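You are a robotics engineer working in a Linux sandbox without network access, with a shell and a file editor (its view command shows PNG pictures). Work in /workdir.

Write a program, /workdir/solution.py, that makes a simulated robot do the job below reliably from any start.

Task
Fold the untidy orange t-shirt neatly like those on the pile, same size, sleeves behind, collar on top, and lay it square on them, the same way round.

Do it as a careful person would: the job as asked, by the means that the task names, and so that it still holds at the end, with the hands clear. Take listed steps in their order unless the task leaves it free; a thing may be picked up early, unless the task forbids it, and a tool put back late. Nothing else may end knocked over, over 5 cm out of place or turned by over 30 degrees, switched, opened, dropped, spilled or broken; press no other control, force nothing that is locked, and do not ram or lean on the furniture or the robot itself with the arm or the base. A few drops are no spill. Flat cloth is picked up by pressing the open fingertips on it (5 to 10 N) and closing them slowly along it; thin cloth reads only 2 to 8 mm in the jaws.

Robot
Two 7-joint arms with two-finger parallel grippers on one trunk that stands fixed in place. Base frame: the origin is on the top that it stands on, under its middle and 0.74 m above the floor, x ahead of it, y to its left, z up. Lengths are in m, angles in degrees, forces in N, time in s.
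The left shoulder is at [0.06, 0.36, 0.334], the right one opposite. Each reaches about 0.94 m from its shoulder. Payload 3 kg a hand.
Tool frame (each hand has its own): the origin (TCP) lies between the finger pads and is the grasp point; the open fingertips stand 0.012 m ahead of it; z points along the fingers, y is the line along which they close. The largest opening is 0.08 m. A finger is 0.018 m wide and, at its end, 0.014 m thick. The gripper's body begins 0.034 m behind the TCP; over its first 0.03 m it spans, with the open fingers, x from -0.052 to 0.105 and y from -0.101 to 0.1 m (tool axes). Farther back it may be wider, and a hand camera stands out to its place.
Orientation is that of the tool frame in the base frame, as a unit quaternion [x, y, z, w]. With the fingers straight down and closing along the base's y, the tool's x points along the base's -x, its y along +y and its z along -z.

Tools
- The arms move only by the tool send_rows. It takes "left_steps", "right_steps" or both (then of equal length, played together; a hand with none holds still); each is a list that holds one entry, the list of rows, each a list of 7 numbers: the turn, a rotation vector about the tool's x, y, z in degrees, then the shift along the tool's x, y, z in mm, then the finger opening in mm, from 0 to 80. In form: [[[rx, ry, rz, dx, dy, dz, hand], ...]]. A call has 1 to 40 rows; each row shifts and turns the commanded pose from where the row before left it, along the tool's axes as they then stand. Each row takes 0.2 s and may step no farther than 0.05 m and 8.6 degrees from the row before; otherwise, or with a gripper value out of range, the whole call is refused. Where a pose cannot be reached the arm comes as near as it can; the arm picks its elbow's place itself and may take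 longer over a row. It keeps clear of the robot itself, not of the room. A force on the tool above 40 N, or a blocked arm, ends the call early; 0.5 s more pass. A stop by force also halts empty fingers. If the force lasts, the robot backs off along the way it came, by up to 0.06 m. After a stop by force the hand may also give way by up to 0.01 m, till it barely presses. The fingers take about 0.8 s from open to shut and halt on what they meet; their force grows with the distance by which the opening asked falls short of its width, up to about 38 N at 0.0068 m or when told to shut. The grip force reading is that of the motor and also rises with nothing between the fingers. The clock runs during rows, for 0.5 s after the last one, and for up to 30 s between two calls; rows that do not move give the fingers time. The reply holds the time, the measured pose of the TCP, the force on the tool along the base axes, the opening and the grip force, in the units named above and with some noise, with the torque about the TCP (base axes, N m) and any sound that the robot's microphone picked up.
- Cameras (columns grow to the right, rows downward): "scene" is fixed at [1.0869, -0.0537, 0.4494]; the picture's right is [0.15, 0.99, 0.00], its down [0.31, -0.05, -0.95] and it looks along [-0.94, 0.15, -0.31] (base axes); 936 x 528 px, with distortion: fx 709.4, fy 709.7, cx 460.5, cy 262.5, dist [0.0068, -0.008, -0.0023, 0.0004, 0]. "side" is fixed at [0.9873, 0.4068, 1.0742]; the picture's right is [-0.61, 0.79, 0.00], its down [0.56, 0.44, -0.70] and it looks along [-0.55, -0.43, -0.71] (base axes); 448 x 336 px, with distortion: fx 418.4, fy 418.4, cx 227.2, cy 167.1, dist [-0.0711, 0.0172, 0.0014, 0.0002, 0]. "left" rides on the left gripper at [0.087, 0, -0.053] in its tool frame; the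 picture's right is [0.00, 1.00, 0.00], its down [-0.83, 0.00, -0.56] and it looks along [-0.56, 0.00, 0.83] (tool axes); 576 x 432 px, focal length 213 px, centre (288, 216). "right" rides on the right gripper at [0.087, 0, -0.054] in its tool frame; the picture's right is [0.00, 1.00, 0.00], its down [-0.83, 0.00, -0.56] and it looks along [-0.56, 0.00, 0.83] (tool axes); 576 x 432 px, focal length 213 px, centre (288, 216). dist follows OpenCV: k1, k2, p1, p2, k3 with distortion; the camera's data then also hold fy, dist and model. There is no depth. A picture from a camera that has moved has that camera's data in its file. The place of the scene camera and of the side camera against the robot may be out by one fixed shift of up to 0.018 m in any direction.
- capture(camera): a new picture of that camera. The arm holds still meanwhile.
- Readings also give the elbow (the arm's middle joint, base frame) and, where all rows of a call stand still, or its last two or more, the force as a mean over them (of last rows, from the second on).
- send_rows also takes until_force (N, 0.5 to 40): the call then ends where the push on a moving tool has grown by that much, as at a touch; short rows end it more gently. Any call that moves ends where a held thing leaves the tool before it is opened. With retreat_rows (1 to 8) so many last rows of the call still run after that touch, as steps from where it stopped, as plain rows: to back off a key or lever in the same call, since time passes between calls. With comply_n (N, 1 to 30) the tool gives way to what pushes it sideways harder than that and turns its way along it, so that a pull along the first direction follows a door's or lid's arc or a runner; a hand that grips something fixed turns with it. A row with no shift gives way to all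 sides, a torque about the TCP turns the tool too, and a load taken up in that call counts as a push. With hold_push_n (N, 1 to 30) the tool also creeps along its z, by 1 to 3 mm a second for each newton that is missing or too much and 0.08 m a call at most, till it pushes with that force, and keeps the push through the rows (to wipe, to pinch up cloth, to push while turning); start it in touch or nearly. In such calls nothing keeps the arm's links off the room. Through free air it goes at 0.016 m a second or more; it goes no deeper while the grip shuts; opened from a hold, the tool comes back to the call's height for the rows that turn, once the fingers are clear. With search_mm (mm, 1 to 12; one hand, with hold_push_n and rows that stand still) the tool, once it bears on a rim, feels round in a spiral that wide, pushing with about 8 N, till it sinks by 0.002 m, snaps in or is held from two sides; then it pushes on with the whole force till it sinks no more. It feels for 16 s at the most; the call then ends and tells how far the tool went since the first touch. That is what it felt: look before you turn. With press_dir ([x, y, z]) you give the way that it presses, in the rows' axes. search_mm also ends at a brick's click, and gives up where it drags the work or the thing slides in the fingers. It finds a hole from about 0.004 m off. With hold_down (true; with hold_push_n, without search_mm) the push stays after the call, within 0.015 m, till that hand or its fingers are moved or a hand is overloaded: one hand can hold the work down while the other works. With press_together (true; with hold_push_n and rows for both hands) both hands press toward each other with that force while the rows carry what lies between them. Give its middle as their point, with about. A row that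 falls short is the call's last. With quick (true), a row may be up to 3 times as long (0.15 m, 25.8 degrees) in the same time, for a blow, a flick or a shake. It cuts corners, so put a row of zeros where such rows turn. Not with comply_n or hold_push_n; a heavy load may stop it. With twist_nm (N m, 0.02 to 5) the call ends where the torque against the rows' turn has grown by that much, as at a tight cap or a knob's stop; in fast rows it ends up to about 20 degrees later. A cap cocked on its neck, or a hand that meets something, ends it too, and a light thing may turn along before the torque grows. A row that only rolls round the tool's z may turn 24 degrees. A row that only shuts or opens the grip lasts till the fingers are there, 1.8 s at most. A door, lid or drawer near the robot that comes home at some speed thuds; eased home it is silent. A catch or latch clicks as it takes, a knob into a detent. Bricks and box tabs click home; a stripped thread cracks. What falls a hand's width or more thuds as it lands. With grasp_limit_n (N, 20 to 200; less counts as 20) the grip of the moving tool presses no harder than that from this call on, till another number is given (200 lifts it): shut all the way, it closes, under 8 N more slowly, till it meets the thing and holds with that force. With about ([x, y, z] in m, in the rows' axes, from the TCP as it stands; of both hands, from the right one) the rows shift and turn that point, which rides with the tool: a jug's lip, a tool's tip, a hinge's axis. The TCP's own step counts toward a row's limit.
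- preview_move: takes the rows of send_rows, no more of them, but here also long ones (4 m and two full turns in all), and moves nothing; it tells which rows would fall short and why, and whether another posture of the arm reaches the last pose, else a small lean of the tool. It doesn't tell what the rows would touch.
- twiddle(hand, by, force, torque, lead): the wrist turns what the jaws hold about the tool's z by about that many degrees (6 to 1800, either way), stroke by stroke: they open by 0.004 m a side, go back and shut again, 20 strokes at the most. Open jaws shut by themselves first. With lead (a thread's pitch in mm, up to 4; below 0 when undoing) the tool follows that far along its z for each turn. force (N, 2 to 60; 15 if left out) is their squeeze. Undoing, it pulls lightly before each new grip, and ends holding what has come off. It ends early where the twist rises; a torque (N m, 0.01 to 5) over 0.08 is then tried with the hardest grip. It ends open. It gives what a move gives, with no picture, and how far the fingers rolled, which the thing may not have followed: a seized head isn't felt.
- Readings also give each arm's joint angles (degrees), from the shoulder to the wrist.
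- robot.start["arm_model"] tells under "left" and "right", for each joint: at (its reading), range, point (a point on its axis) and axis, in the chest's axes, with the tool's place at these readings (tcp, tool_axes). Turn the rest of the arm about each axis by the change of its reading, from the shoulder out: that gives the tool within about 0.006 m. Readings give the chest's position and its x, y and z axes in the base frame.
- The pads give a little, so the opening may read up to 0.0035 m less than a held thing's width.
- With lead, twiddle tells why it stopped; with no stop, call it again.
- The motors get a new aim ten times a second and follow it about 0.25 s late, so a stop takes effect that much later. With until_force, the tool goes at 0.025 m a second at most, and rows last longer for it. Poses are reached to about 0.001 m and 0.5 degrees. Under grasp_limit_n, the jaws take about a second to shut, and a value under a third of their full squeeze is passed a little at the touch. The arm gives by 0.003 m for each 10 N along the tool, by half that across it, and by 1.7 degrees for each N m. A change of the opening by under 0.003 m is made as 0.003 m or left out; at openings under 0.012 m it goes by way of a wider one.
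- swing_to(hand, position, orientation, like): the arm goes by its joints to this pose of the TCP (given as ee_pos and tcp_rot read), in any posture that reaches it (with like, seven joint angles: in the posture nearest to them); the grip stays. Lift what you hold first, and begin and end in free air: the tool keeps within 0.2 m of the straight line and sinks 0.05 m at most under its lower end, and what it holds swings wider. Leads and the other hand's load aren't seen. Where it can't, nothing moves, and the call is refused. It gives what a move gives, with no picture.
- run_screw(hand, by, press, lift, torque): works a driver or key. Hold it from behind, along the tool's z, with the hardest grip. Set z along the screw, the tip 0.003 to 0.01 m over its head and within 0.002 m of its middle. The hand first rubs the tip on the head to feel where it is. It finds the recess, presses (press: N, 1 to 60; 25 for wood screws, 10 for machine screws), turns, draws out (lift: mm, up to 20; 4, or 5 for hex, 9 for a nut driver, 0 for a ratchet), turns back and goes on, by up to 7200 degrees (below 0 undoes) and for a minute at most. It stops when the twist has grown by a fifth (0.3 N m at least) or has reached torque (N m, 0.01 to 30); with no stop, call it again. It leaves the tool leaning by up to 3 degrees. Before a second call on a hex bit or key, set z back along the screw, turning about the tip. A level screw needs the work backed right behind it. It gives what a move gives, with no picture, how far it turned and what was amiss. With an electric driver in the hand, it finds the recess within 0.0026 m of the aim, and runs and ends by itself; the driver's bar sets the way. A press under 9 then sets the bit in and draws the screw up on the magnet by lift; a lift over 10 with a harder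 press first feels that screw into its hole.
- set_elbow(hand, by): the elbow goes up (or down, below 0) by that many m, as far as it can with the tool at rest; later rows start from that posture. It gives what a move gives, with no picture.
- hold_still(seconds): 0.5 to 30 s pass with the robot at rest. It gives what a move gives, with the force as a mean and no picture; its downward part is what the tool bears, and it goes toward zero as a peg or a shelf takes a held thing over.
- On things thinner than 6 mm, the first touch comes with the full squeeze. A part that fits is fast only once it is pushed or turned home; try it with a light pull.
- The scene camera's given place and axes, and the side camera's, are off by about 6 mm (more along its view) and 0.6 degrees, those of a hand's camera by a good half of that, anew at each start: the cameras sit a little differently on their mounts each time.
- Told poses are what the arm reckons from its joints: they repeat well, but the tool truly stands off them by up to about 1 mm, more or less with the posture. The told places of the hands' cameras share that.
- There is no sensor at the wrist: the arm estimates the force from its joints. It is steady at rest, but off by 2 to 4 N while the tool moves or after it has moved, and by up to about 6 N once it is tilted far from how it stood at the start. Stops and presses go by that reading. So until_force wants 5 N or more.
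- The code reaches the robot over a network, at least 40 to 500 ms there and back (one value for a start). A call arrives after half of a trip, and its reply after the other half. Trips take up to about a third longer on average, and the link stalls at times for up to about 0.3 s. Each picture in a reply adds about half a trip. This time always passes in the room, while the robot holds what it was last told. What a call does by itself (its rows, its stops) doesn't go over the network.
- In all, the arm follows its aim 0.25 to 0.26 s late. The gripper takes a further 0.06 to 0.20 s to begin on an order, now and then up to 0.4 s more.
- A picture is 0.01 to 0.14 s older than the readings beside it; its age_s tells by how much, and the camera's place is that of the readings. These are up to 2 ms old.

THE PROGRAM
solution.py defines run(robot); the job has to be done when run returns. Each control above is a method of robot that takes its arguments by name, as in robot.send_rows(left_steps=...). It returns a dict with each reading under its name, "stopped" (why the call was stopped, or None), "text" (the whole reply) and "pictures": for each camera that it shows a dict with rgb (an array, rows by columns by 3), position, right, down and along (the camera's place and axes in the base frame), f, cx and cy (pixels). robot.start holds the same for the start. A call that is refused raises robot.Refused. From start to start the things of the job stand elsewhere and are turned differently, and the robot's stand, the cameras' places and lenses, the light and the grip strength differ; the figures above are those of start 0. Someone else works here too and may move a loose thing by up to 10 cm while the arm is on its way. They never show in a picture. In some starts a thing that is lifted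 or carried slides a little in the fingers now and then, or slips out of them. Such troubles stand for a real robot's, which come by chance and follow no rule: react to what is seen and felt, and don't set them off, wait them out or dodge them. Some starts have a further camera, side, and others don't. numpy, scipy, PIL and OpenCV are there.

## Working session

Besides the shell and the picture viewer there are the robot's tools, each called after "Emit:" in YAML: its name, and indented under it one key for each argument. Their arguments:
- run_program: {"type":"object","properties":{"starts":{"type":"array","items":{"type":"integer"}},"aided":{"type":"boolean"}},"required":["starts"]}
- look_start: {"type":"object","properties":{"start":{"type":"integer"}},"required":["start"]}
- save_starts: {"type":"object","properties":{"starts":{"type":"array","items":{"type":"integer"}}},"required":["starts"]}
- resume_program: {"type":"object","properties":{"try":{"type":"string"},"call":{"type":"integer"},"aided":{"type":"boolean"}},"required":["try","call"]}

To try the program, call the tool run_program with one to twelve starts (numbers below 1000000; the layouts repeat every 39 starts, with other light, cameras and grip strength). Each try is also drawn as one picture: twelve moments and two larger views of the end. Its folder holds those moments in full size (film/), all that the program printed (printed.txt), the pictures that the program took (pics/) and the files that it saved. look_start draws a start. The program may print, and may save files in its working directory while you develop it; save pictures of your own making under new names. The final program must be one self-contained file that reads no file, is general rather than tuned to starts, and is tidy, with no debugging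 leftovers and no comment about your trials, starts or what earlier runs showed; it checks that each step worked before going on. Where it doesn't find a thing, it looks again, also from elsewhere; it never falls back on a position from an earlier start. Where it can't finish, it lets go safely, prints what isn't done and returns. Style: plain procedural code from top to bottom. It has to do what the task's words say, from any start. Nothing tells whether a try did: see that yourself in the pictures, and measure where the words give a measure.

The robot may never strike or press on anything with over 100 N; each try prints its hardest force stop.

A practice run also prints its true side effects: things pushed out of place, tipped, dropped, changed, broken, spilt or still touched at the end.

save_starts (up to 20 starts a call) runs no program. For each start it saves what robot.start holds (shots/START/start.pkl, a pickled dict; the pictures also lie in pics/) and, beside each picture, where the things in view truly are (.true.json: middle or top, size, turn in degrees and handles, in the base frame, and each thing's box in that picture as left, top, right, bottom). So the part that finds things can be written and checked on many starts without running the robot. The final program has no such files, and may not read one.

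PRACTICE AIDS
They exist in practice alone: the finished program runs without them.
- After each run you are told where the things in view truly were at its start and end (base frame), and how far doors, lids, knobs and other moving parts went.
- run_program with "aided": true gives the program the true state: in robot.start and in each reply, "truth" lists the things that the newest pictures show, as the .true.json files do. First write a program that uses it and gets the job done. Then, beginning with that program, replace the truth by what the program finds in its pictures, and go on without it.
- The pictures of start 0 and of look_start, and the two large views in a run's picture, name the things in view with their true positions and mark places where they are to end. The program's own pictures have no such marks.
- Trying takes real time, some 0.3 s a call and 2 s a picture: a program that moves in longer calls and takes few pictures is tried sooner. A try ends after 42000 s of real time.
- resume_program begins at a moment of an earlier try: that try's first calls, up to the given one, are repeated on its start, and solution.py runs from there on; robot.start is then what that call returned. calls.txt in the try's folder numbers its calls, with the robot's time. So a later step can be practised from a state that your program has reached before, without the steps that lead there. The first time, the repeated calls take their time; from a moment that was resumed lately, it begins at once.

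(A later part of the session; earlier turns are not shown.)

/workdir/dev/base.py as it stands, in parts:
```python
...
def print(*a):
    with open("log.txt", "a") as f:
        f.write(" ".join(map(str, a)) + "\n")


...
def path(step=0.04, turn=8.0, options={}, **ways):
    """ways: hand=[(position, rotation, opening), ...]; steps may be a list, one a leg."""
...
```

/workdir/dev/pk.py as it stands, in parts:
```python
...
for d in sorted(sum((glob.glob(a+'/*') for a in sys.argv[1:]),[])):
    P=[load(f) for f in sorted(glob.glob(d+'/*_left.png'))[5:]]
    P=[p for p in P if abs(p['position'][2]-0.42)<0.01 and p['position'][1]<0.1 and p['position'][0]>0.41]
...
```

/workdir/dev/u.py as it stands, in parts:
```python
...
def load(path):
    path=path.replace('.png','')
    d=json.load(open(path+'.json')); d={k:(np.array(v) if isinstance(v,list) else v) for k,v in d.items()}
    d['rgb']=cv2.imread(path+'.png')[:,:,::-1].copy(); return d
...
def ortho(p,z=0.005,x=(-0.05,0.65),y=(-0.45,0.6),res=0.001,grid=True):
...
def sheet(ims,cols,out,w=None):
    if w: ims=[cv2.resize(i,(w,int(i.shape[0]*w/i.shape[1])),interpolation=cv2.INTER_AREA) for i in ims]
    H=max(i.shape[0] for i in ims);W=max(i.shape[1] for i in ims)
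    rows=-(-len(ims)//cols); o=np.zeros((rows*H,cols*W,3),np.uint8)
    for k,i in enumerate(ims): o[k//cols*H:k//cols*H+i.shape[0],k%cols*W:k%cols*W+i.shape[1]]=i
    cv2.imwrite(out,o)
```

View /workdir/v/c.png

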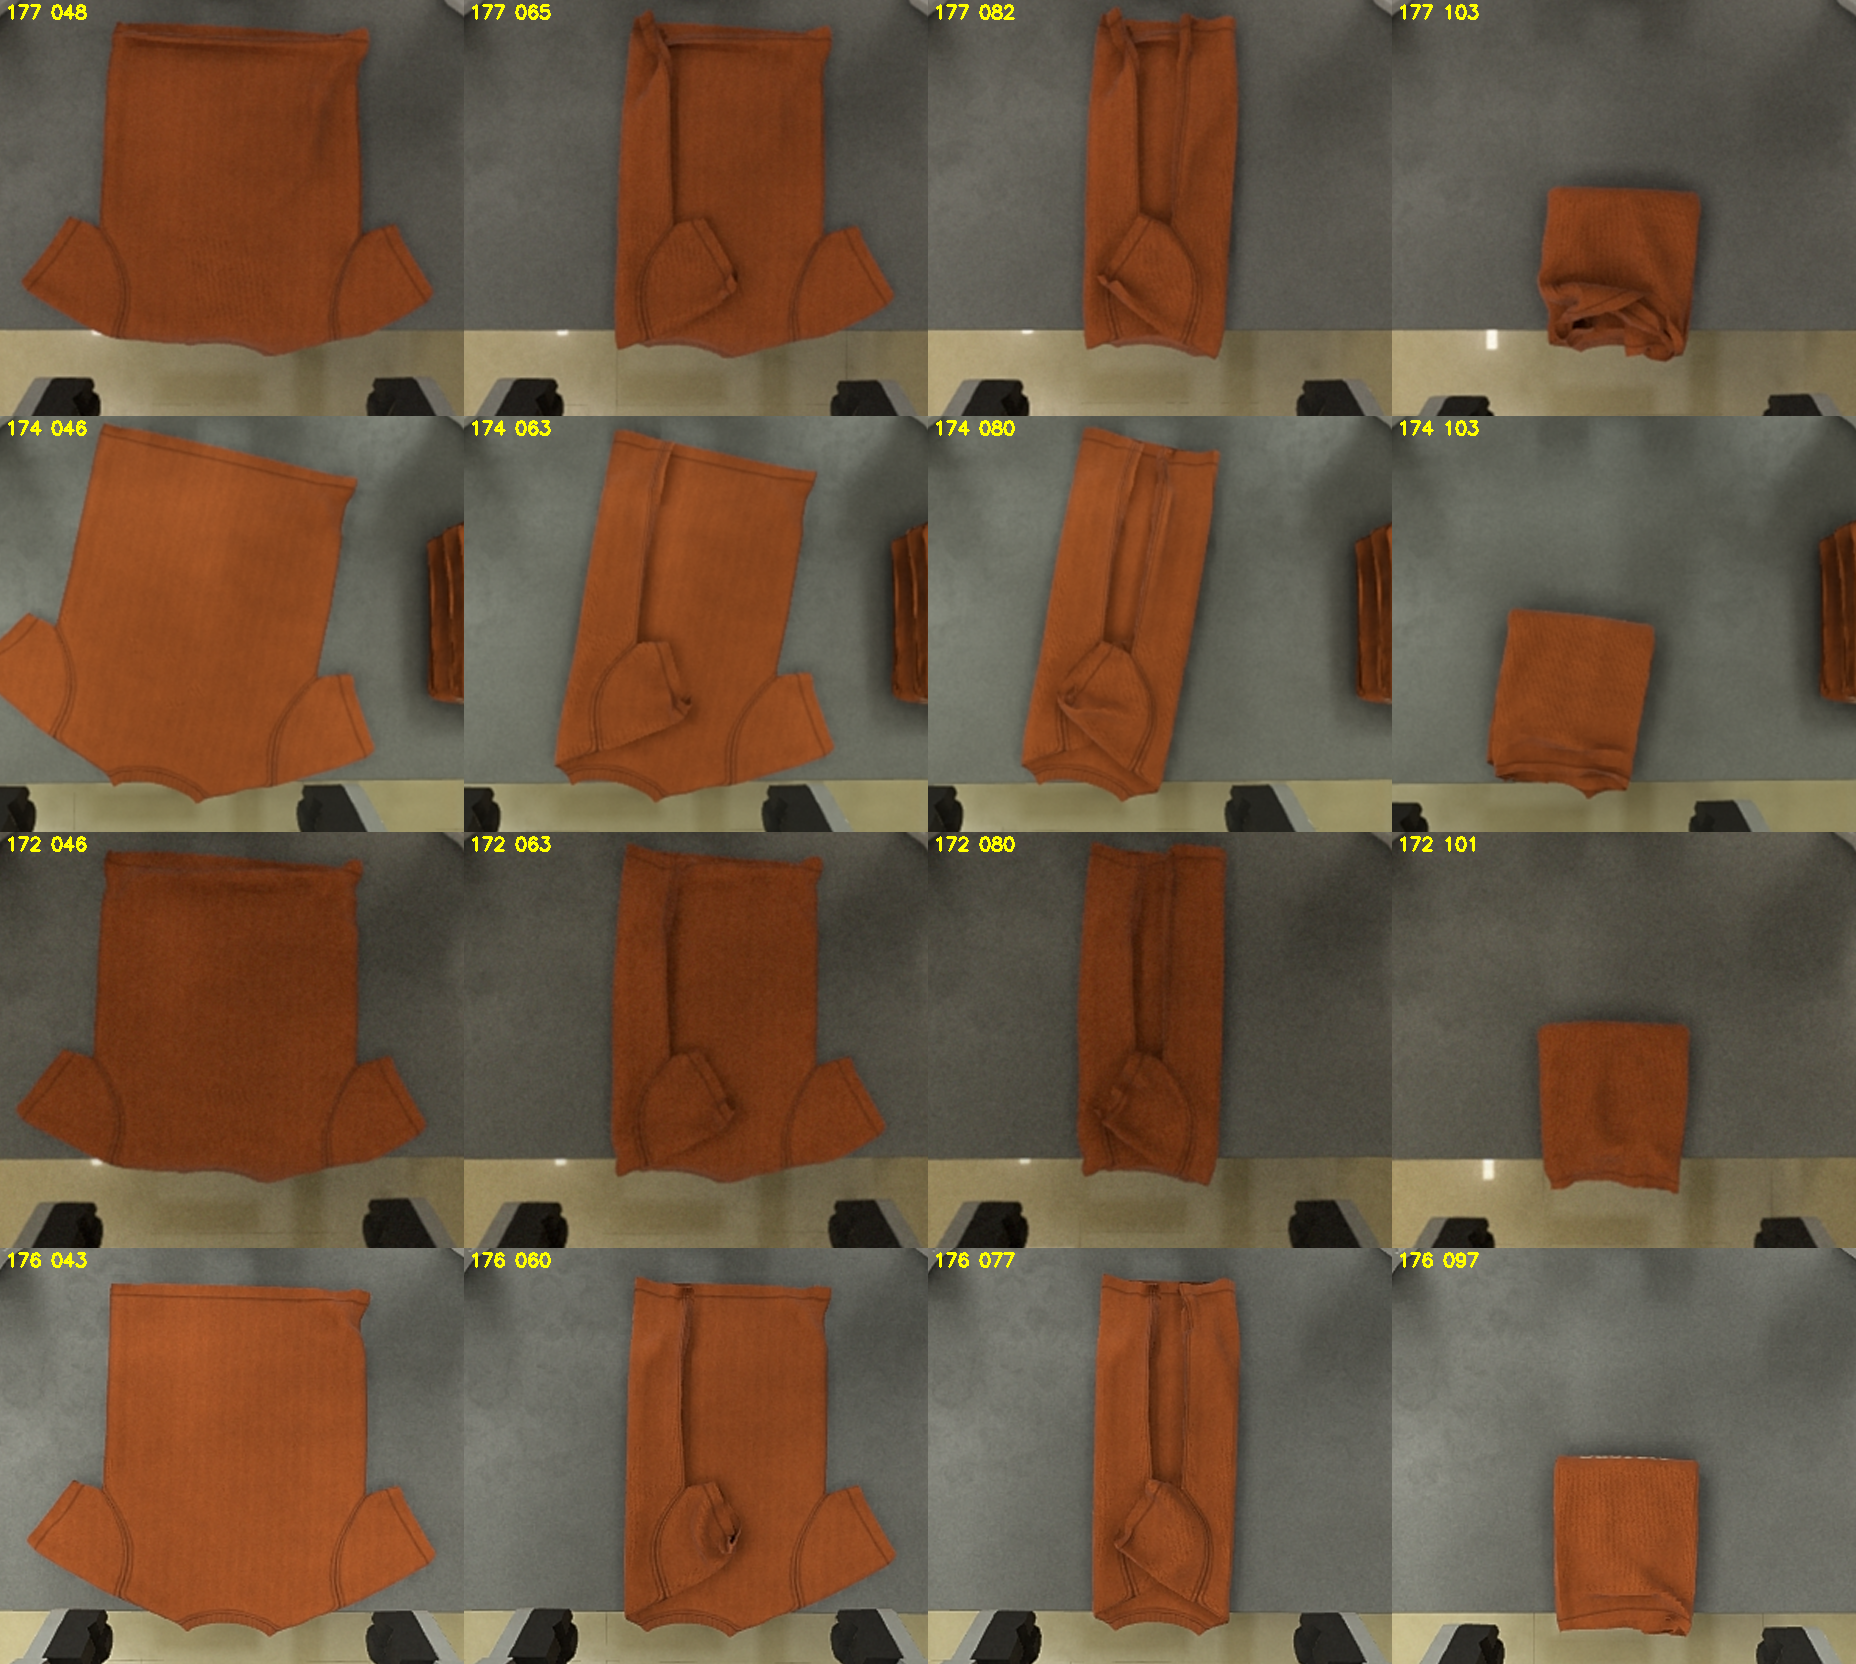

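View /workdir/v/b.png

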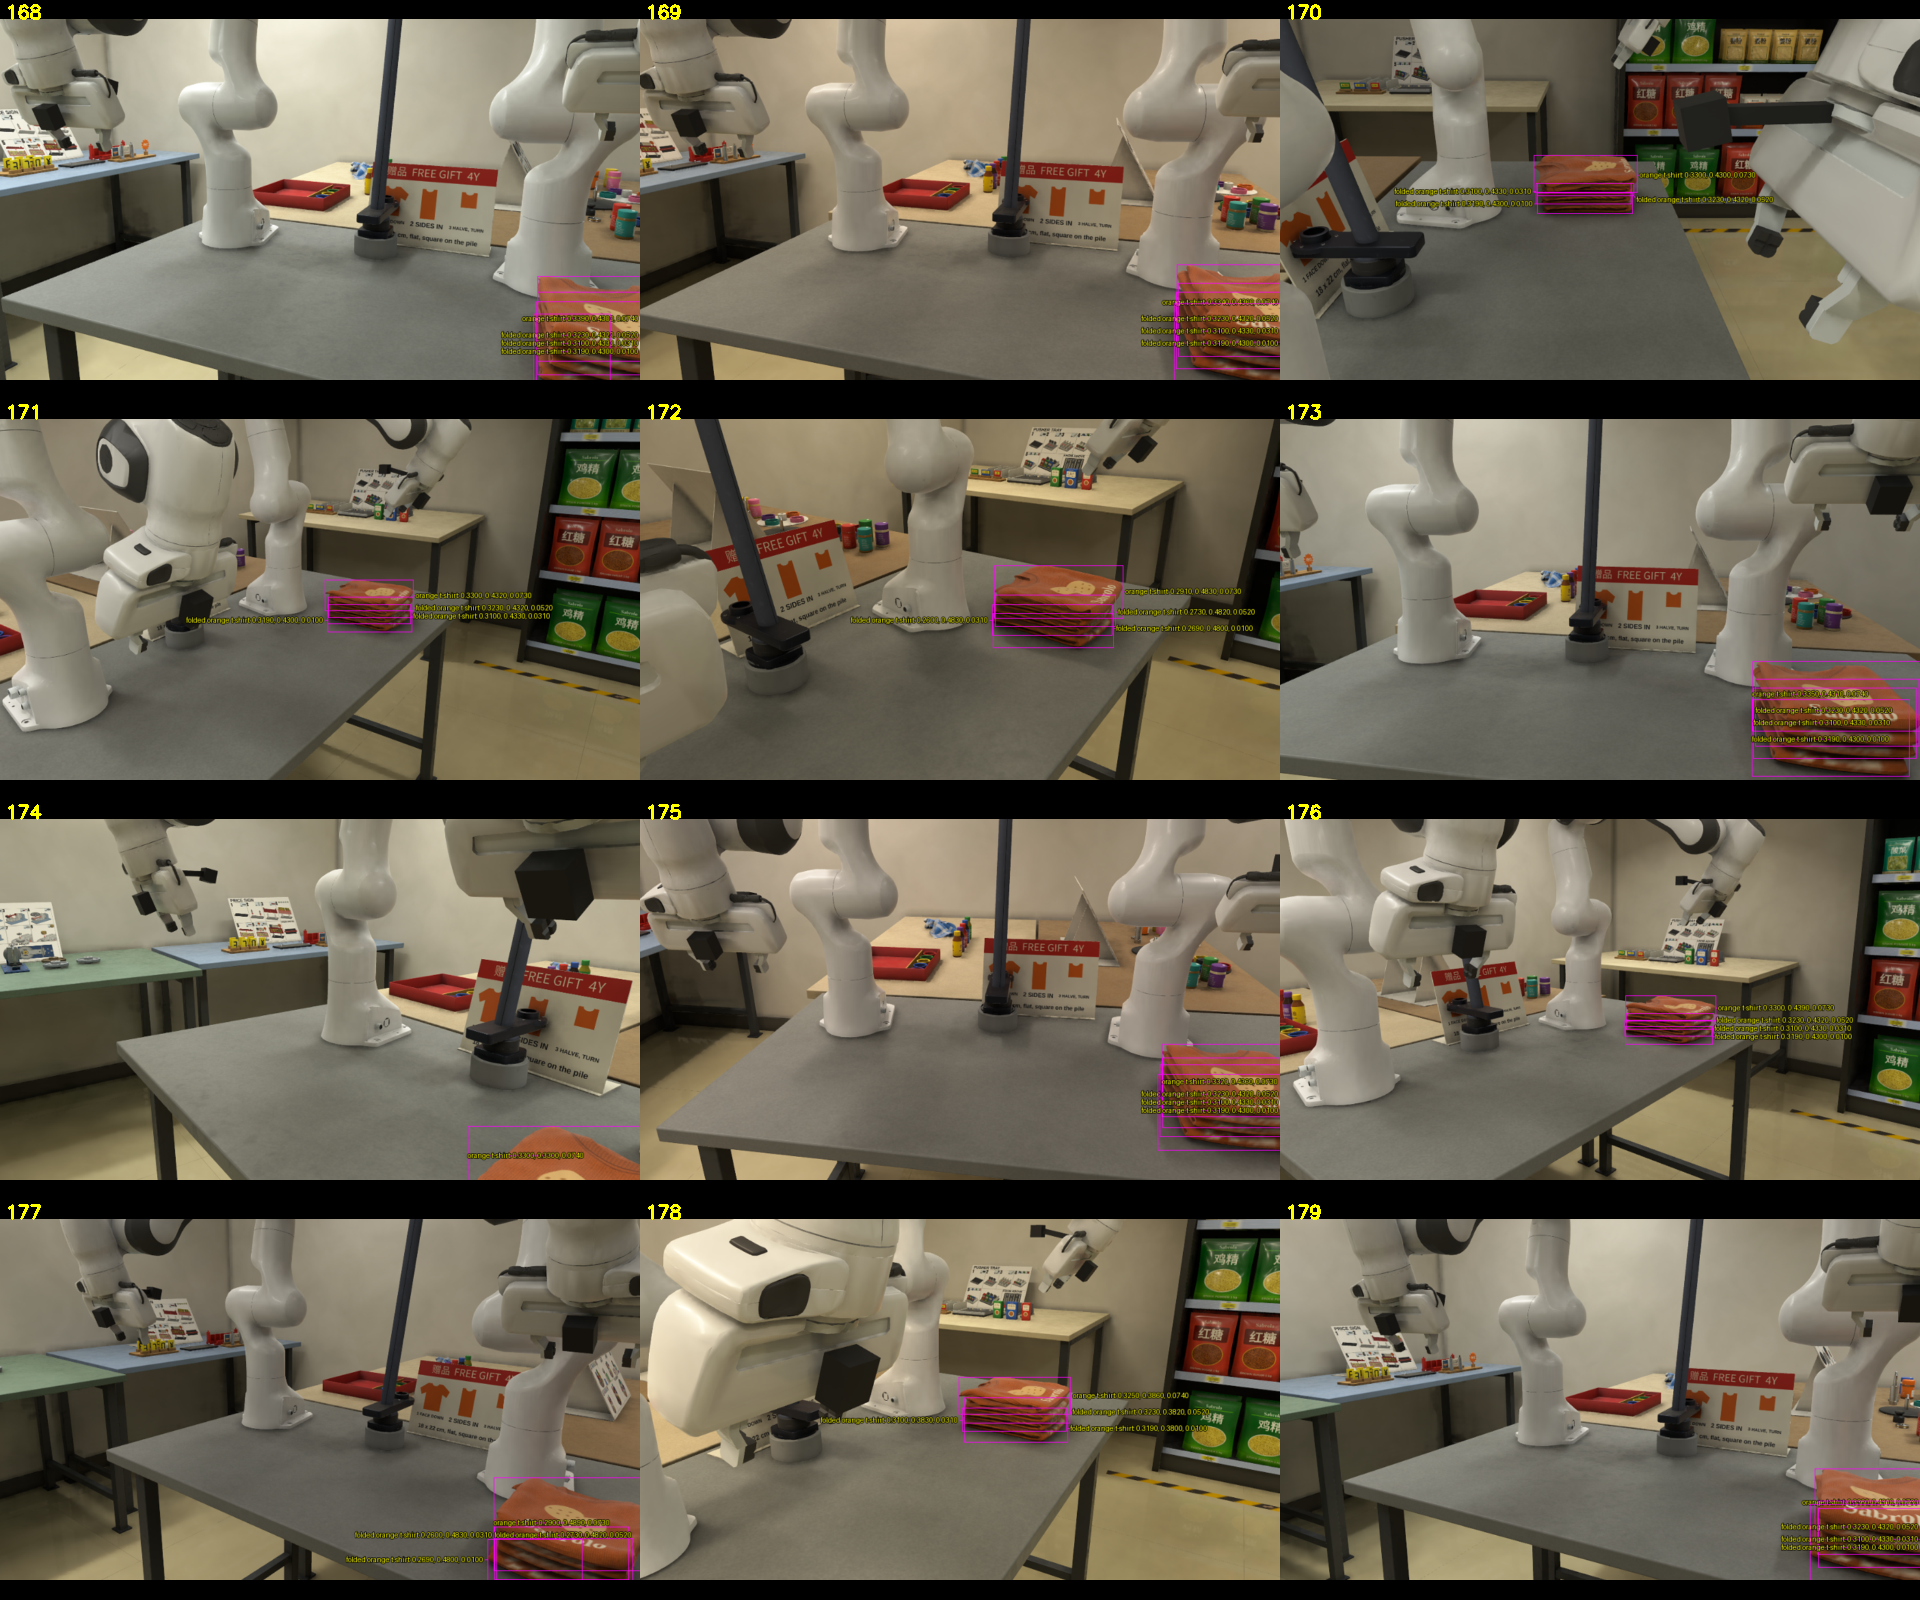

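```bash
cd /workdir; cat dev/u.py; ls keep/032_start21 keep/028_start21 | head -70; ls runs | tail -30
```

```text
import json,cv2,numpy as np,glob,os,sys
def load(path):
    path=path.replace('.png','')
    d=json.load(open(path+'.json')); d={k:(np.array(v) if isinstance(v,list) else v) for k,v in d.items()}
    d['rgb']=cv2.imread(path+'.png')[:,:,::-1].copy(); return d
def project(p,P):
    d=P-p['position']; z=d@p['along']; z=np.where(z>1e-3,z,np.nan); x=d@p['right']/z; y=d@p['down']/z
    if 'dist' in p:
        k1,k2,p1,p2,k3=p['dist']; r=x*x+y*y; g=1+k1*r+k2*r*r
        x,y=x*g+2*p1*x*y+p2*(r+2*x*x),y*g+p1*(r+2*y*y)+2*p2*x*y
    return np.nan_to_num(np.stack([p['cx']+p['f']*x,p['cy']+p.get('fy',p['f'])*y],-1),nan=-99)
def ortho(p,z=0.005,x=(-0.05,0.65),y=(-0.45,0.6),res=0.001,grid=True):
    X,Y=np.meshgrid(np.arange(*x,res),np.arange(*y,res),indexing='ij')
    uv=project(p,np.stack([X,Y,X*0+z],-1)).astype(np.float32)-0.5
    im=cv2.remap(p['rgb'],uv[...,0],uv[...,1],cv2.INTER_CUBIC)[:,:,::-1].copy()
    if grid:
        for a in np.arange(np.ceil(x[0]*10),x[1]*10)/10:
            cv2.putText(im,'%.1f'%a,(0,int((a-x[0])/res)+4),0,0.4,(0,255,255),1)
            for b in np.arange(np.ceil(y[0]*10),y[1]*10)/10:
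                cv2.drawMarker(im,(int(round((b-y[0])/res)),int(round((a-x[0])/res))),(255,255,0),cv2.MARKER_CROSS,6,1)
                cv2.putText(im,'%.1f'%b,(int((b-y[0])/res)-10,12),0,0.4,(0,255,255),1)
    return im
def sheet(ims,cols,out,w=None):
    if w: ims=[cv2.resize(i,(w,int(i.shape[0]*w/i.shape[1])),interpolation=cv2.INTER_AREA) for i in ims]
    H=max(i.shape[0] for i in ims);W=max(i.shape[1] for i in ims)
    rows=-(-len(ims)//cols); o=np.zeros((rows*H,cols*W,3),np.uint8)
    for k,i in enumerate(ims): o[k//cols*H:k//cols*H+i.shape[0],k%cols*W:k%cols*W+i.shape[1]]=i
    cv2.imwrite(out,o)
keep/028_start21:
log.txt
printed.txt
s01_survey_left.json
s01_survey_left.png
s02_survey_left.json
s02_survey_left.png
s03_survey_left.json
s03_survey_left.png
s04_survey_left.json
s04_survey_left.png
s05_untidy_left.json
s05_untidy_left.png
s06_untidy_left.json
s06_untidy_left.png
s07_flat_left.json
s07_flat_left.png
s08_flat_left.json
s08_flat_left.png
s09_flat_left.json
s09_flat_left.png
s10_sideright_left.json
s10_sideright_left.png
s11_foldedright_left.json
s11_foldedright_left.png
s12_sideleft_left.json
s12_sideleft_left.png
s13_foldedleft_left.json
s13_foldedleft_left.png
s14_halve_left.json
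s14_halve_left.png
s15_pile_left.json
s15_pile_left.png
s16_packet_left.json
s16_packet_left.png
s17_last_left.json
s17_last_left.png
s18_above_scene.json
s18_above_scene.png
s19_above_left.json
s19_above_left.png
s20_above_right.json
s20_above_right.png
s21_done_left.json
s21_done_left.png
s22_done_scene.json
s22_done_scene.png
s23_inner_left.json
s23_inner_left.png

keep/032_start21:
log.txt
printed.txt
s01_survey_left.json
s01_survey_left.png
s02_survey_left.json
s02_survey_left.png
s03_survey_left.json
s03_survey_left.png
s04_survey_left.json
s04_survey_left.png
s05_untidy_left.json
s05_untidy_left.png
s06_untidy_left.json
s06_untidy_left.png
s07_flat_left.json
s07_flat_left.png
s08_flat_left.json
s08_flat_left.png
s09_sideright_left.json
040_start33
041_start30
041_start33
042_start129
042_start130
042_start131
042_start132
042_start133
042_start134
042_start135
042_start136
042_start137
042_start138
042_start139
042_start140
043_start30
043_start33
044_start132
045_start168
045_start169
045_start170
045_start171
045_start172
045_start173
045_start174
045_start175
045_start176
045_start177
045_start178
045_start179
```

```bash
cd /workdir
cat > /tmp/q.py <<'E'
import sys,cv2,glob
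sys.path.insert(0,'dev'); from u import *
ims=[]
for d in sorted(glob.glob('keep/0[23]*_start16')+glob.glob('keep/0[23]*_start21')):
    f=sorted(glob.glob(d+'/*flat_left.png'))[0]
    p=load(f); im=ortho(p,0.003,(0.07,0.30),(-0.22,0.22),0.001,False); cv2.putText(im,d[5:],(5,18),0,0.6,(0,255,255),2); ims.append(im)
for d in sorted(glob.glob('keep/036/*')+glob.glob('keep/042/*')+glob.glob('keep/045/*')):
    fs=sorted(glob.glob(d+'/*_left.png'))
    if len(fs)<8: continue
    P=[(f,load(f)) for f in fs[6:]]
    P=[(f,p) for f,p in P if abs(p['position'][2]-0.42)<0.01 and p['position'][1]<0.1 and p['position'][0]>0.38]
    im=ortho(P[0][1],0.003,(0.07,0.30),(-0.22,0.22),0.001,False); cv2.putText(im,d[5:]+' L%d'%(int(d[-3:])%39),(5,218),0,0.6,(0,255,255),2); ims.append(im)
sheet(ims,5,'v/a.png',400)
print(len(ims))
E
python3 /tmp/q.py
```

```text
43
```

View /workdir/v/a.png

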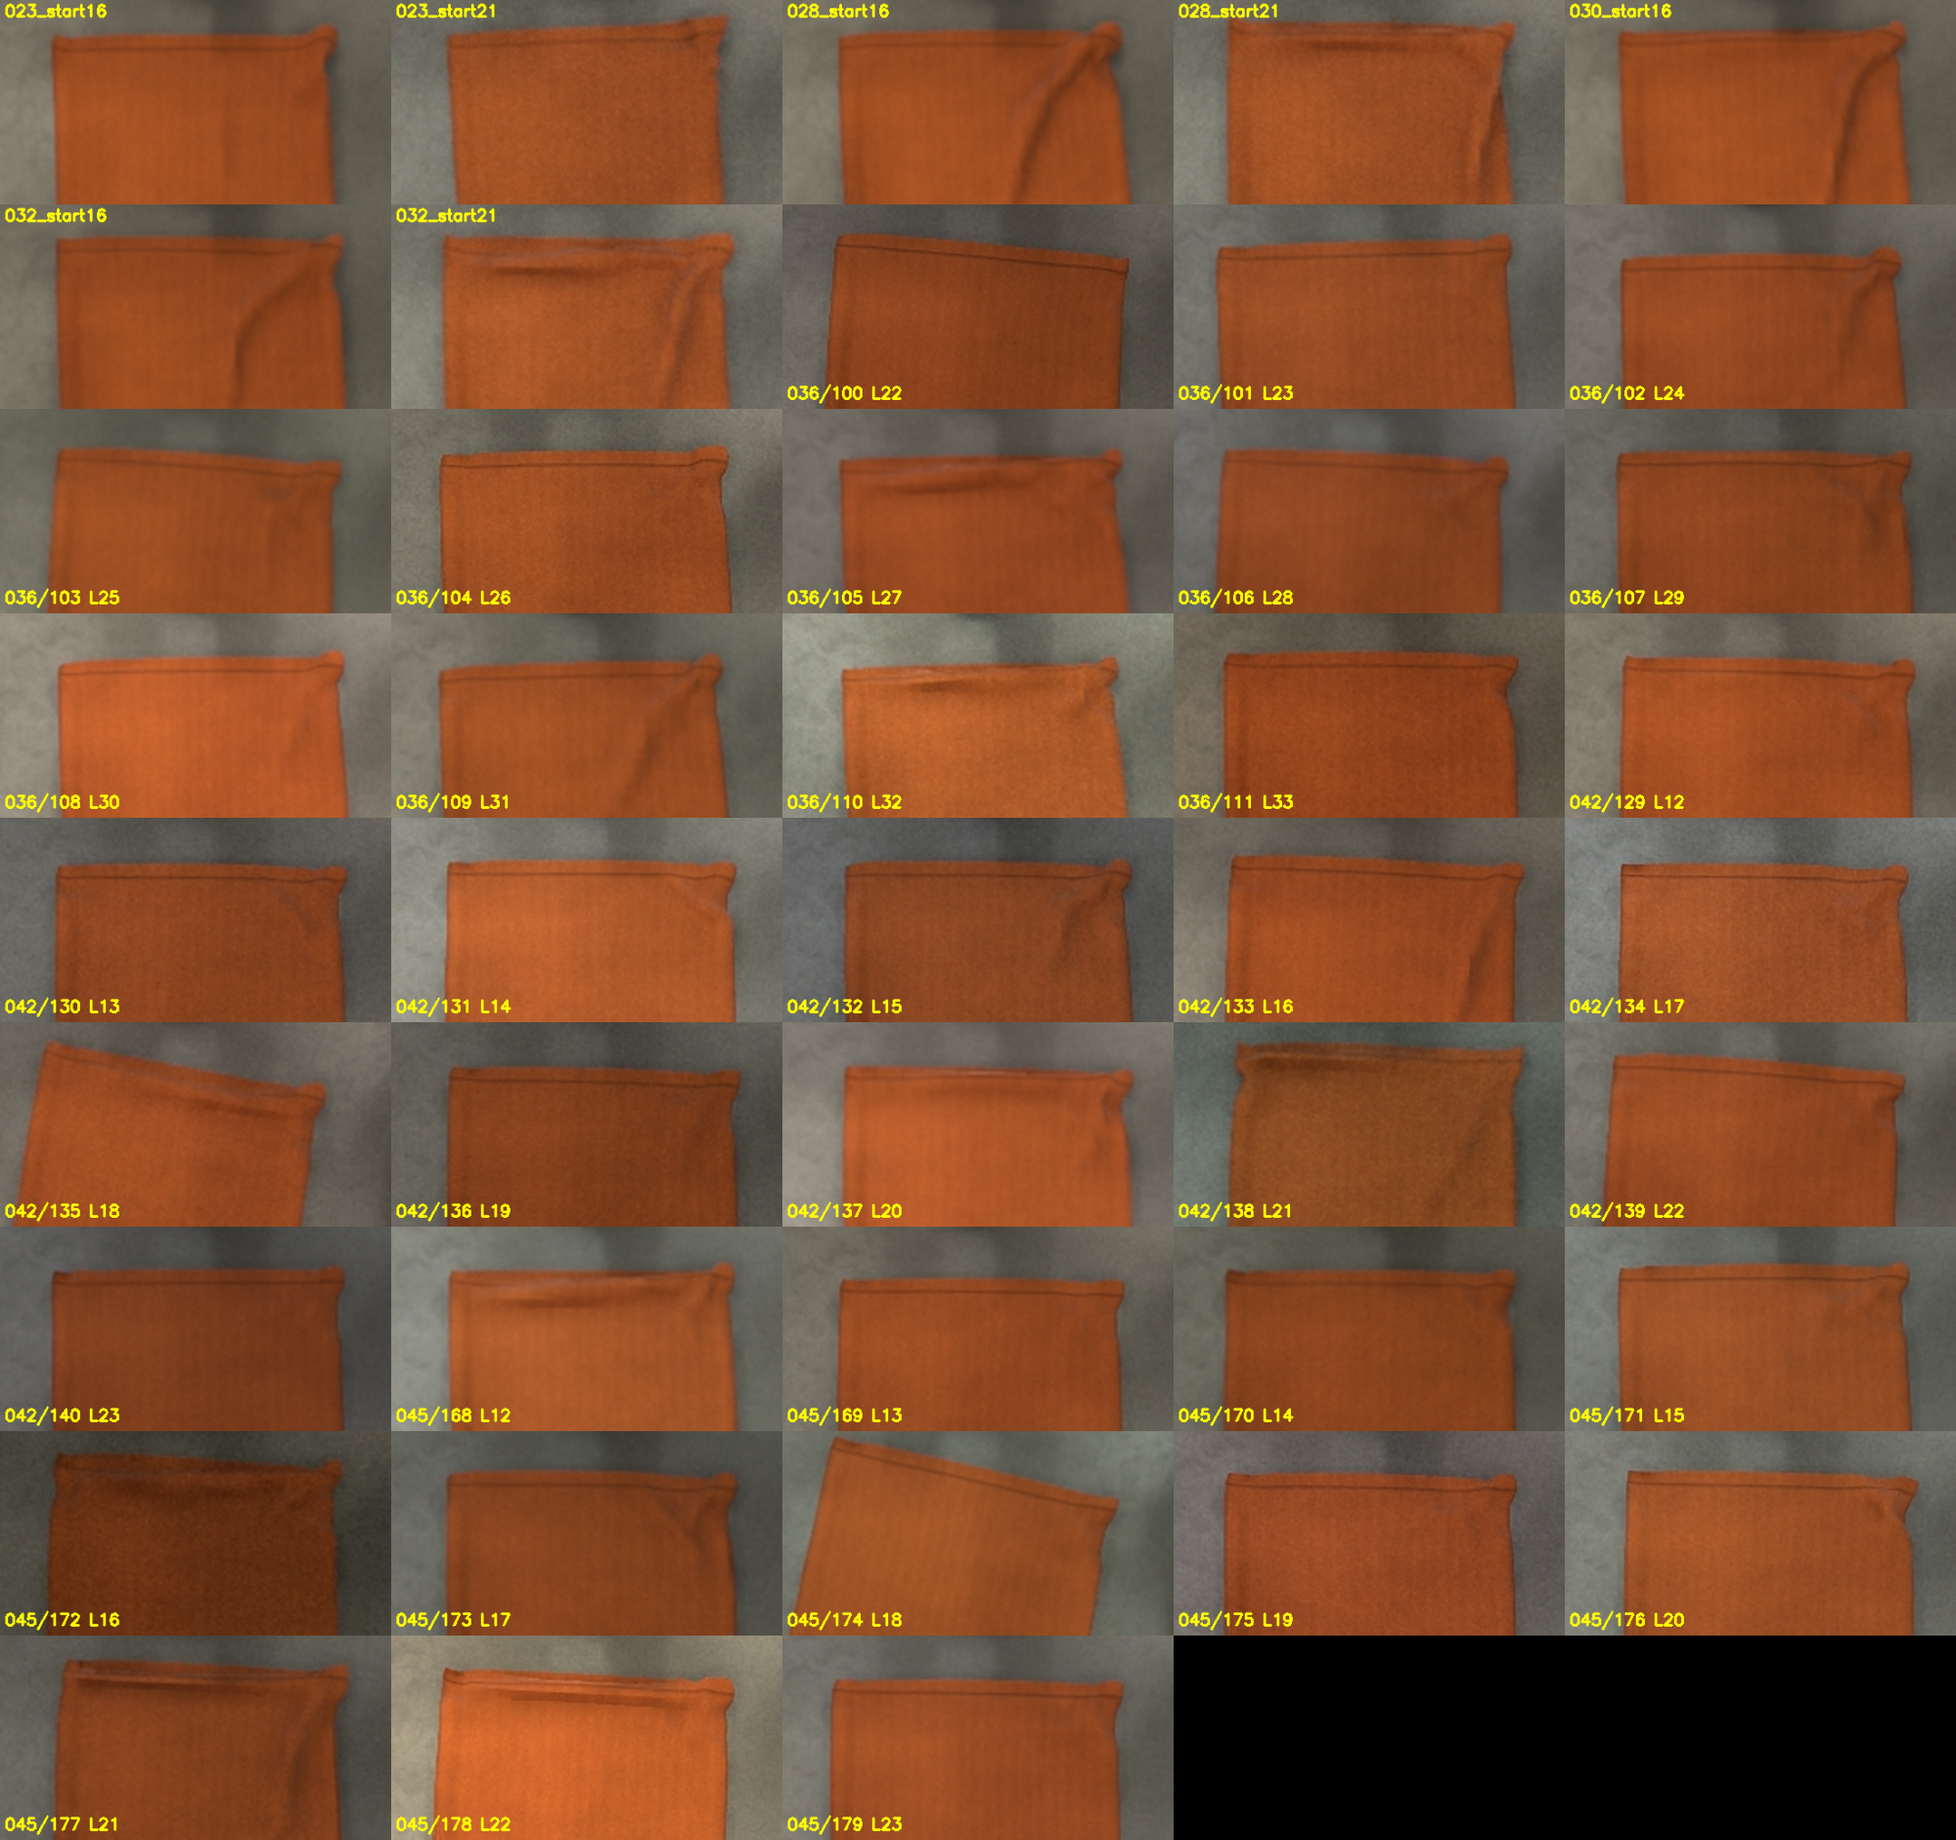

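Emit:
run_program:
  starts: [180,181,182,183,184,185,186,187,188,189,190,191]

```text
start 180: the program ran to its end; ended at 209 s after 104 calls; force stops 0; side effects: none; picture: runs/046_start180/film.png
truly, at the start (base frame, m): orange t-shirt middle [0.284, -0.006, 0.006], its own corners (two of the hem, then the upper outer ends) [[0.271, -0.067, 0.013], [0.166, 0.237, 0.013], [0.266, -0.029, 0.017], [0.366, -0.006, 0.021]], the middle of its top edge [0.262, -0.192, 0.002], 60% lying open; folded orange t-shirt middle [0.323, 0.432, 0.052], turned 90.0 degrees; folded orange t-shirt middle [0.31, 0.433, 0.031], turned 91.0 degrees; folded orange t-shirt middle [0.319, 0.43, 0.01], turned 89.0 degrees
truly, at the end (base frame, m): orange t-shirt middle [0.336, 0.434, 0.073], its own corners (two of the hem, then the upper outer ends) [[0.231, 0.393, 0.072], [0.231, 0.462, 0.07], [0.295, 0.376, 0.071], [0.308, 0.49, 0.075]], the middle of its top edge [0.226, 0.424, 0.073], 27% lying open; folded orange t-shirt middle [0.323, 0.432, 0.052], turned 90.0 degrees; folded orange t-shirt middle [0.31, 0.433, 0.031], turned 91.0 degrees; folded orange t-shirt middle [0.319, 0.43, 0.01], turned 89.0 degrees
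The shirt lies folded on the pile.

start 181: the program ran to its end; ended at 189 s after 103 calls; force stops 0; side effects: none; picture: runs/046_start181/film.png
truly, at the start (base frame, m): orange t-shirt middle [0.226, -0.06, 0.006], its own corners (two of the hem, then the upper outer ends) [[0.2, -0.117, 0.013], [0.167, 0.203, 0.013], [0.204, -0.078, 0.017], [0.306, -0.078, 0.021]], the middle of its top edge [0.163, -0.236, 0.002], 60% lying open
truly, at the end (base frame, m): orange t-shirt middle [0.329, 0.385, 0.073], its own corners (two of the hem, then the upper outer ends) [[0.232, 0.34, 0.068], [0.227, 0.427, 0.068], [0.284, 0.34, 0.073], [0.296, 0.44, 0.076]], the middle of its top edge [0.215, 0.376, 0.064], 27% lying open; folded orange t-shirt middle [0.323, 0.382, 0.052], turned 90.0 degrees; folded orange t-shirt middle [0.31, 0.383, 0.031], turned 91.0 degrees; folded orange t-shirt middle [0.319, 0.38, 0.01], turned 89.0 degrees
The shirt lies folded on the pile.

start 182: the program ran to its end; ended at 185 s after 103 calls; force stops 0; side effects: none; picture: runs/046_start182/film.png
truly, at the start (base frame, m): orange t-shirt middle [0.288, 0.002, 0.006], its own corners (two of the hem, then the upper outer ends) [[0.249, -0.046, 0.013], [0.298, 0.272, 0.013], [0.262, -0.01, 0.017], [0.361, -0.036, 0.021]], the middle of its top edge [0.182, -0.152, 0.002], 60% lying open; folded orange t-shirt middle [0.323, 0.432, 0.052], turned 90.0 degrees; folded orange t-shirt middle [0.31, 0.433, 0.031], turned 91.0 degrees; folded orange t-shirt middle [0.319, 0.43, 0.01], turned 89.0 degrees
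truly, at the end (base frame, m): orange t-shirt middle [0.328, 0.435, 0.074], its own corners (two of the hem, then the upper outer ends) [[0.232, 0.39, 0.071], [0.224, 0.466, 0.073], [0.287, 0.389, 0.075], [0.296, 0.495, 0.082]], the middle of its top edge [0.216, 0.427, 0.066], 27% lying open; folded orange t-shirt middle [0.323, 0.432, 0.052], turned 90.0 degrees; folded orange t-shirt middle [0.31, 0.433, 0.031], turned 91.0 degrees; folded orange t-shirt middle [0.319, 0.43, 0.01], turned 89.0 degrees
The shirt lies folded on the pile.

start 183: the program ran to its end; ended at 213 s after 103 calls; force stops 0; side effects: none; picture: runs/046_start183/film.png
truly, at the start (base frame, m): orange t-shirt middle [0.266, 0.005, 0.006], its own corners (two of the hem, then the upper outer ends) [[0.252, -0.055, 0.013], [0.157, 0.252, 0.013], [0.248, -0.017, 0.017], [0.349, 0.003, 0.021]], the middle of its top edge [0.238, -0.18, 0.002], 60% lying open; folded orange t-shirt middle [0.323, 0.432, 0.052], turned 90.0 degrees; folded orange t-shirt middle [0.31, 0.433, 0.031], turned 91.0 degrees; folded orange t-shirt middle [0.319, 0.43, 0.01], turned 89.0 degrees
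truly, at the end (base frame, m): orange t-shirt middle [0.331, 0.432, 0.074], its own corners (two of the hem, then the upper outer ends) [[0.233, 0.391, 0.074], [0.229, 0.466, 0.068], [0.313, 0.382, 0.071], [0.308, 0.477, 0.076]], the middle of its top edge [0.216, 0.425, 0.064], 27% lying open; folded orange t-shirt middle [0.323, 0.432, 0.052], turned 90.0 degrees; folded orange t-shirt middle [0.31, 0.433, 0.031], turned 91.0 degrees; folded orange t-shirt middle [0.319, 0.43, 0.01], turned 89.0 degrees
The shirt lies folded on the pile.

start 184: the program ran to its end; ended at 207 s after 103 calls; force stops 0; side effects: none; picture: runs/046_start184/film.png
truly, at the start (base frame, m): orange t-shirt middle [0.249, -0.083, 0.006], its own corners (two of the hem, then the upper outer ends) [[0.215, -0.134, 0.013], [0.235, 0.187, 0.013], [0.224, -0.097, 0.017], [0.326, -0.114, 0.021]], the middle of its top edge [0.158, -0.246, 0.002], 60% lying open; folded orange t-shirt middle [0.323, 0.382, 0.052], turned 90.0 degrees; folded orange t-shirt middle [0.31, 0.383, 0.031], turned 91.0 degrees; folded orange t-shirt middle [0.319, 0.38, 0.01], turned 89.0 degrees
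truly, at the end (base frame, m): orange t-shirt middle [0.326, 0.384, 0.073], its own corners (two of the hem, then the upper outer ends) [[0.225, 0.335, 0.068], [0.221, 0.432, 0.067], [0.292, 0.332, 0.071], [0.292, 0.445, 0.076]], the middle of its top edge [0.212, 0.385, 0.064], 28% lying open; folded orange t-shirt middle [0.323, 0.382, 0.052], turned 90.0 degrees; folded orange t-shirt middle [0.31, 0.383, 0.031], turned 91.0 degrees; folded orange t-shirt middle [0.319, 0.38, 0.01], turned 89.0 degrees
The shirt lies folded on the pile.

start 185: the program ran to its end; ended at 202 s after 103 calls; force stops 0; side effects: none; picture: runs/046_start185/film.png
truly, at the start (base frame, m): orange t-shirt middle [0.234, -0.02, 0.006], its own corners (two of the hem, then the upper outer ends) [[0.213, -0.078, 0.013], [0.158, 0.239, 0.013], [0.213, -0.04, 0.017], [0.316, -0.033, 0.021]], the middle of its top edge [0.183, -0.2, 0.002], 60% lying open; folded orange t-shirt middle [0.323, 0.432, 0.052], turned 90.0 degrees; folded orange t-shirt middle [0.31, 0.433, 0.031], turned 91.0 degrees; folded orange t-shirt middle [0.319, 0.43, 0.01], turned 89.0 degrees
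truly, at the end (base frame, m): orange t-shirt middle [0.334, 0.433, 0.073], its own corners (two of the hem, then the upper outer ends) [[0.227, 0.382, 0.072], [0.222, 0.479, 0.072], [0.297, 0.381, 0.071], [0.316, 0.481, 0.076]], the middle of its top edge [0.221, 0.429, 0.067], 27% lying open; folded orange t-shirt middle [0.323, 0.432, 0.052], turned 90.0 degrees; folded orange t-shirt middle [0.31, 0.433, 0.031], turned 91.0 degrees; folded orange t-shirt middle [0.319, 0.43, 0.01], turned 89.0 degrees
The shirt lies folded on the pile.

start 186: the program ran to its end; ended at 229 s after 115 calls; force stops 0; side effects: none; picture: runs/046_start186/film.png
truly, at the start (base frame, m): orange t-shirt middle [0.326, 0.023, 0.006], its own corners (two of the hem, then the upper outer ends) [[0.301, -0.034, 0.013], [0.265, 0.286, 0.013], [0.304, 0.004, 0.017], [0.406, 0.005, 0.021]], the middle of its top edge [0.264, -0.154, 0.002], 60% lying open; folded orange t-shirt middle [0.323, 0.432, 0.052], turned 90.0 degrees; folded orange t-shirt middle [0.31, 0.433, 0.031], turned 91.0 degrees; folded orange t-shirt middle [0.319, 0.43, 0.01], turned 89.0 degrees
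truly, at the end (base frame, m): orange t-shirt middle [0.329, 0.434, 0.073], its own corners (two of the hem, then the upper outer ends) [[0.227, 0.349, 0.069], [0.229, 0.481, 0.067], [0.295, 0.381, 0.071], [0.29, 0.477, 0.076]], the middle of its top edge [0.213, 0.437, 0.064], 28% lying open; folded orange t-shirt middle [0.323, 0.432, 0.052], turned 90.0 degrees; folded orange t-shirt middle [0.31, 0.433, 0.031], turned 91.0 degrees; folded orange t-shirt middle [0.319, 0.43, 0.01], turned 89.0 degrees
Too little cloth in the fingers; pinching again.
The shirt lies folded on the pile.

start 187: the program ran to its end; ended at 226 s after 103 calls; force stops 0; side effects: none; picture: runs/046_start187/film.png
truly, at the start (base frame, m): orange t-shirt middle [0.255, -0.002, 0.006], its own corners (two of the hem, then the upper outer ends) [[0.219, -0.053, 0.013], [0.248, 0.268, 0.013], [0.23, -0.016, 0.017], [0.331, -0.035, 0.021]], the middle of its top edge [0.16, -0.163, 0.002], 60% lying open; folded orange t-shirt middle [0.323, 0.432, 0.052], turned 90.0 degrees; folded orange t-shirt middle [0.31, 0.433, 0.031], turned 91.0 degrees; folded orange t-shirt middle [0.319, 0.43, 0.01], turned 89.0 degrees
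truly, at the end (base frame, m): orange t-shirt middle [0.333, 0.432, 0.073], its own corners (two of the hem, then the upper outer ends) [[0.232, 0.38, 0.072], [0.216, 0.483, 0.074], [0.305, 0.378, 0.071], [0.307, 0.479, 0.075]], the middle of its top edge [0.224, 0.419, 0.07], 27% lying open; folded orange t-shirt middle [0.323, 0.432, 0.052], turned 90.0 degrees; folded orange t-shirt middle [0.31, 0.433, 0.031], turned 91.0 degrees; folded orange t-shirt middle [0.319, 0.43, 0.01], turned 89.0 degrees
The shirt lies folded on the pile.

start 188: the program ran to its end; ended at 211 s after 103 calls; force stops 0; side effects: none; picture: runs/046_start188/film.png
truly, at the start (base frame, m): orange t-shirt middle [0.264, -0.007, 0.006], its own corners (two of the hem, then the upper outer ends) [[0.247, -0.067, 0.013], [0.165, 0.244, 0.013], [0.245, -0.029, 0.017], [0.346, -0.013, 0.021]], the middle of its top edge [0.228, -0.191, 0.002], 60% lying open; folded orange t-shirt middle [0.323, 0.432, 0.052], turned 90.0 degrees; folded orange t-shirt middle [0.31, 0.433, 0.031], turned 91.0 degrees; folded orange t-shirt middle [0.319, 0.43, 0.01], turned 89.0 degrees
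truly, at the end (base frame, m): orange t-shirt middle [0.336, 0.433, 0.074], its own corners (two of the hem, then the upper outer ends) [[0.238, 0.388, 0.074], [0.222, 0.483, 0.068], [0.311, 0.377, 0.071], [0.316, 0.473, 0.075]], the middle of its top edge [0.223, 0.438, 0.065], 27% lying open; folded orange t-shirt middle [0.323, 0.432, 0.052], turned 90.0 degrees; folded orange t-shirt middle [0.31, 0.433, 0.031], turned 91.0 degrees; folded orange t-shirt middle [0.319, 0.43, 0.01], turned 89.0 degrees
The shirt lies folded on the pile.

start 189: the program ran to its end; ended at 193 s after 103 calls; force stops 0; side effects: none; picture: runs/046_start189/film.png
truly, at the start (base frame, m): orange t-shirt middle [0.307, 0.033, 0.006], its own corners (two of the hem, then the upper outer ends) [[0.281, -0.023, 0.013], [0.248, 0.297, 0.013], [0.285, 0.015, 0.017], [0.387, 0.015, 0.021]], the middle of its top edge [0.243, -0.143, 0.002], 60% lying open; folded orange t-shirt middle [0.323, 0.432, 0.052], turned 90.0 degrees; folded orange t-shirt middle [0.31, 0.433, 0.031], turned 91.0 degrees; folded orange t-shirt middle [0.319, 0.43, 0.01], turned 89.0 degrees
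truly, at the end (base frame, m): orange t-shirt middle [0.325, 0.433, 0.073], its own corners (two of the hem, then the upper outer ends) [[0.227, 0.372, 0.068], [0.229, 0.501, 0.067], [0.293, 0.389, 0.071], [0.285, 0.493, 0.076]], the middle of its top edge [0.209, 0.428, 0.063], 29% lying open; folded orange t-shirt middle [0.323, 0.432, 0.052], turned 90.0 degrees; folded orange t-shirt middle [0.31, 0.433, 0.031], turned 91.0 degrees; folded orange t-shirt middle [0.319, 0.43, 0.01], turned 89.0 degrees
The shirt lies folded on the pile.

start 190: the program ran to its end; ended at 188 s after 104 calls; force stops 0; side effects: none; picture: runs/046_start190/film.png
truly, at the start (base frame, m): orange t-shirt middle [0.28, -0.05, 0.006], its own corners (two of the hem, then the upper outer ends) [[0.253, -0.105, 0.013], [0.228, 0.215, 0.013], [0.257, -0.067, 0.017], [0.36, -0.07, 0.021]], the middle of its top edge [0.212, -0.224, 0.002], 60% lying open; folded orange t-shirt middle [0.319, 0.43, 0.01], turned 89.0 degrees
truly, at the end (base frame, m): orange t-shirt middle [0.327, 0.436, 0.073], its own corners (two of the hem, then the upper outer ends) [[0.23, 0.381, 0.071], [0.238, 0.471, 0.07], [0.277, 0.392, 0.071], [0.293, 0.495, 0.077]], the middle of its top edge [0.21, 0.434, 0.063], 28% lying open; folded orange t-shirt middle [0.323, 0.432, 0.052], turned 90.0 degrees; folded orange t-shirt middle [0.31, 0.433, 0.031], turned 91.0 degrees; folded orange t-shirt middle [0.319, 0.43, 0.01], turned 89.0 degrees
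The shirt lies folded on the pile.

start 191: the program ran to its end; ended at 215 s after 104 calls; force stops 0; side effects: none; picture: runs/046_start191/film.png
truly, at the start (base frame, m): orange t-shirt middle [0.22, -0.003, 0.006], its own corners (two of the hem, then the upper outer ends) [[0.205, -0.063, 0.013], [0.115, 0.246, 0.013], [0.201, -0.024, 0.017], [0.302, -0.006, 0.021]], the middle of its top edge [0.189, -0.187, 0.002], 61% lying open; folded orange t-shirt middle [0.323, 0.432, 0.052], turned 90.0 degrees; folded orange t-shirt middle [0.31, 0.433, 0.031], turned 91.0 degrees; folded orange t-shirt middle [0.319, 0.43, 0.01], turned 89.0 degrees
truly, at the end (base frame, m): orange t-shirt middle [0.329, 0.43, 0.074], its own corners (two of the hem, then the upper outer ends) [[0.233, 0.392, 0.072], [0.22, 0.488, 0.068], [0.309, 0.377, 0.071], [0.308, 0.482, 0.078]], the middle of its top edge [0.215, 0.417, 0.064], 28% lying open; folded orange t-shirt middle [0.323, 0.432, 0.052], turned 90.0 degrees; folded orange t-shirt middle [0.31, 0.433, 0.031], turned 91.0 degrees; folded orange t-shirt middle [0.319, 0.43, 0.01], turned 89.0 degrees
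The shirt lies folded on the pile.
```

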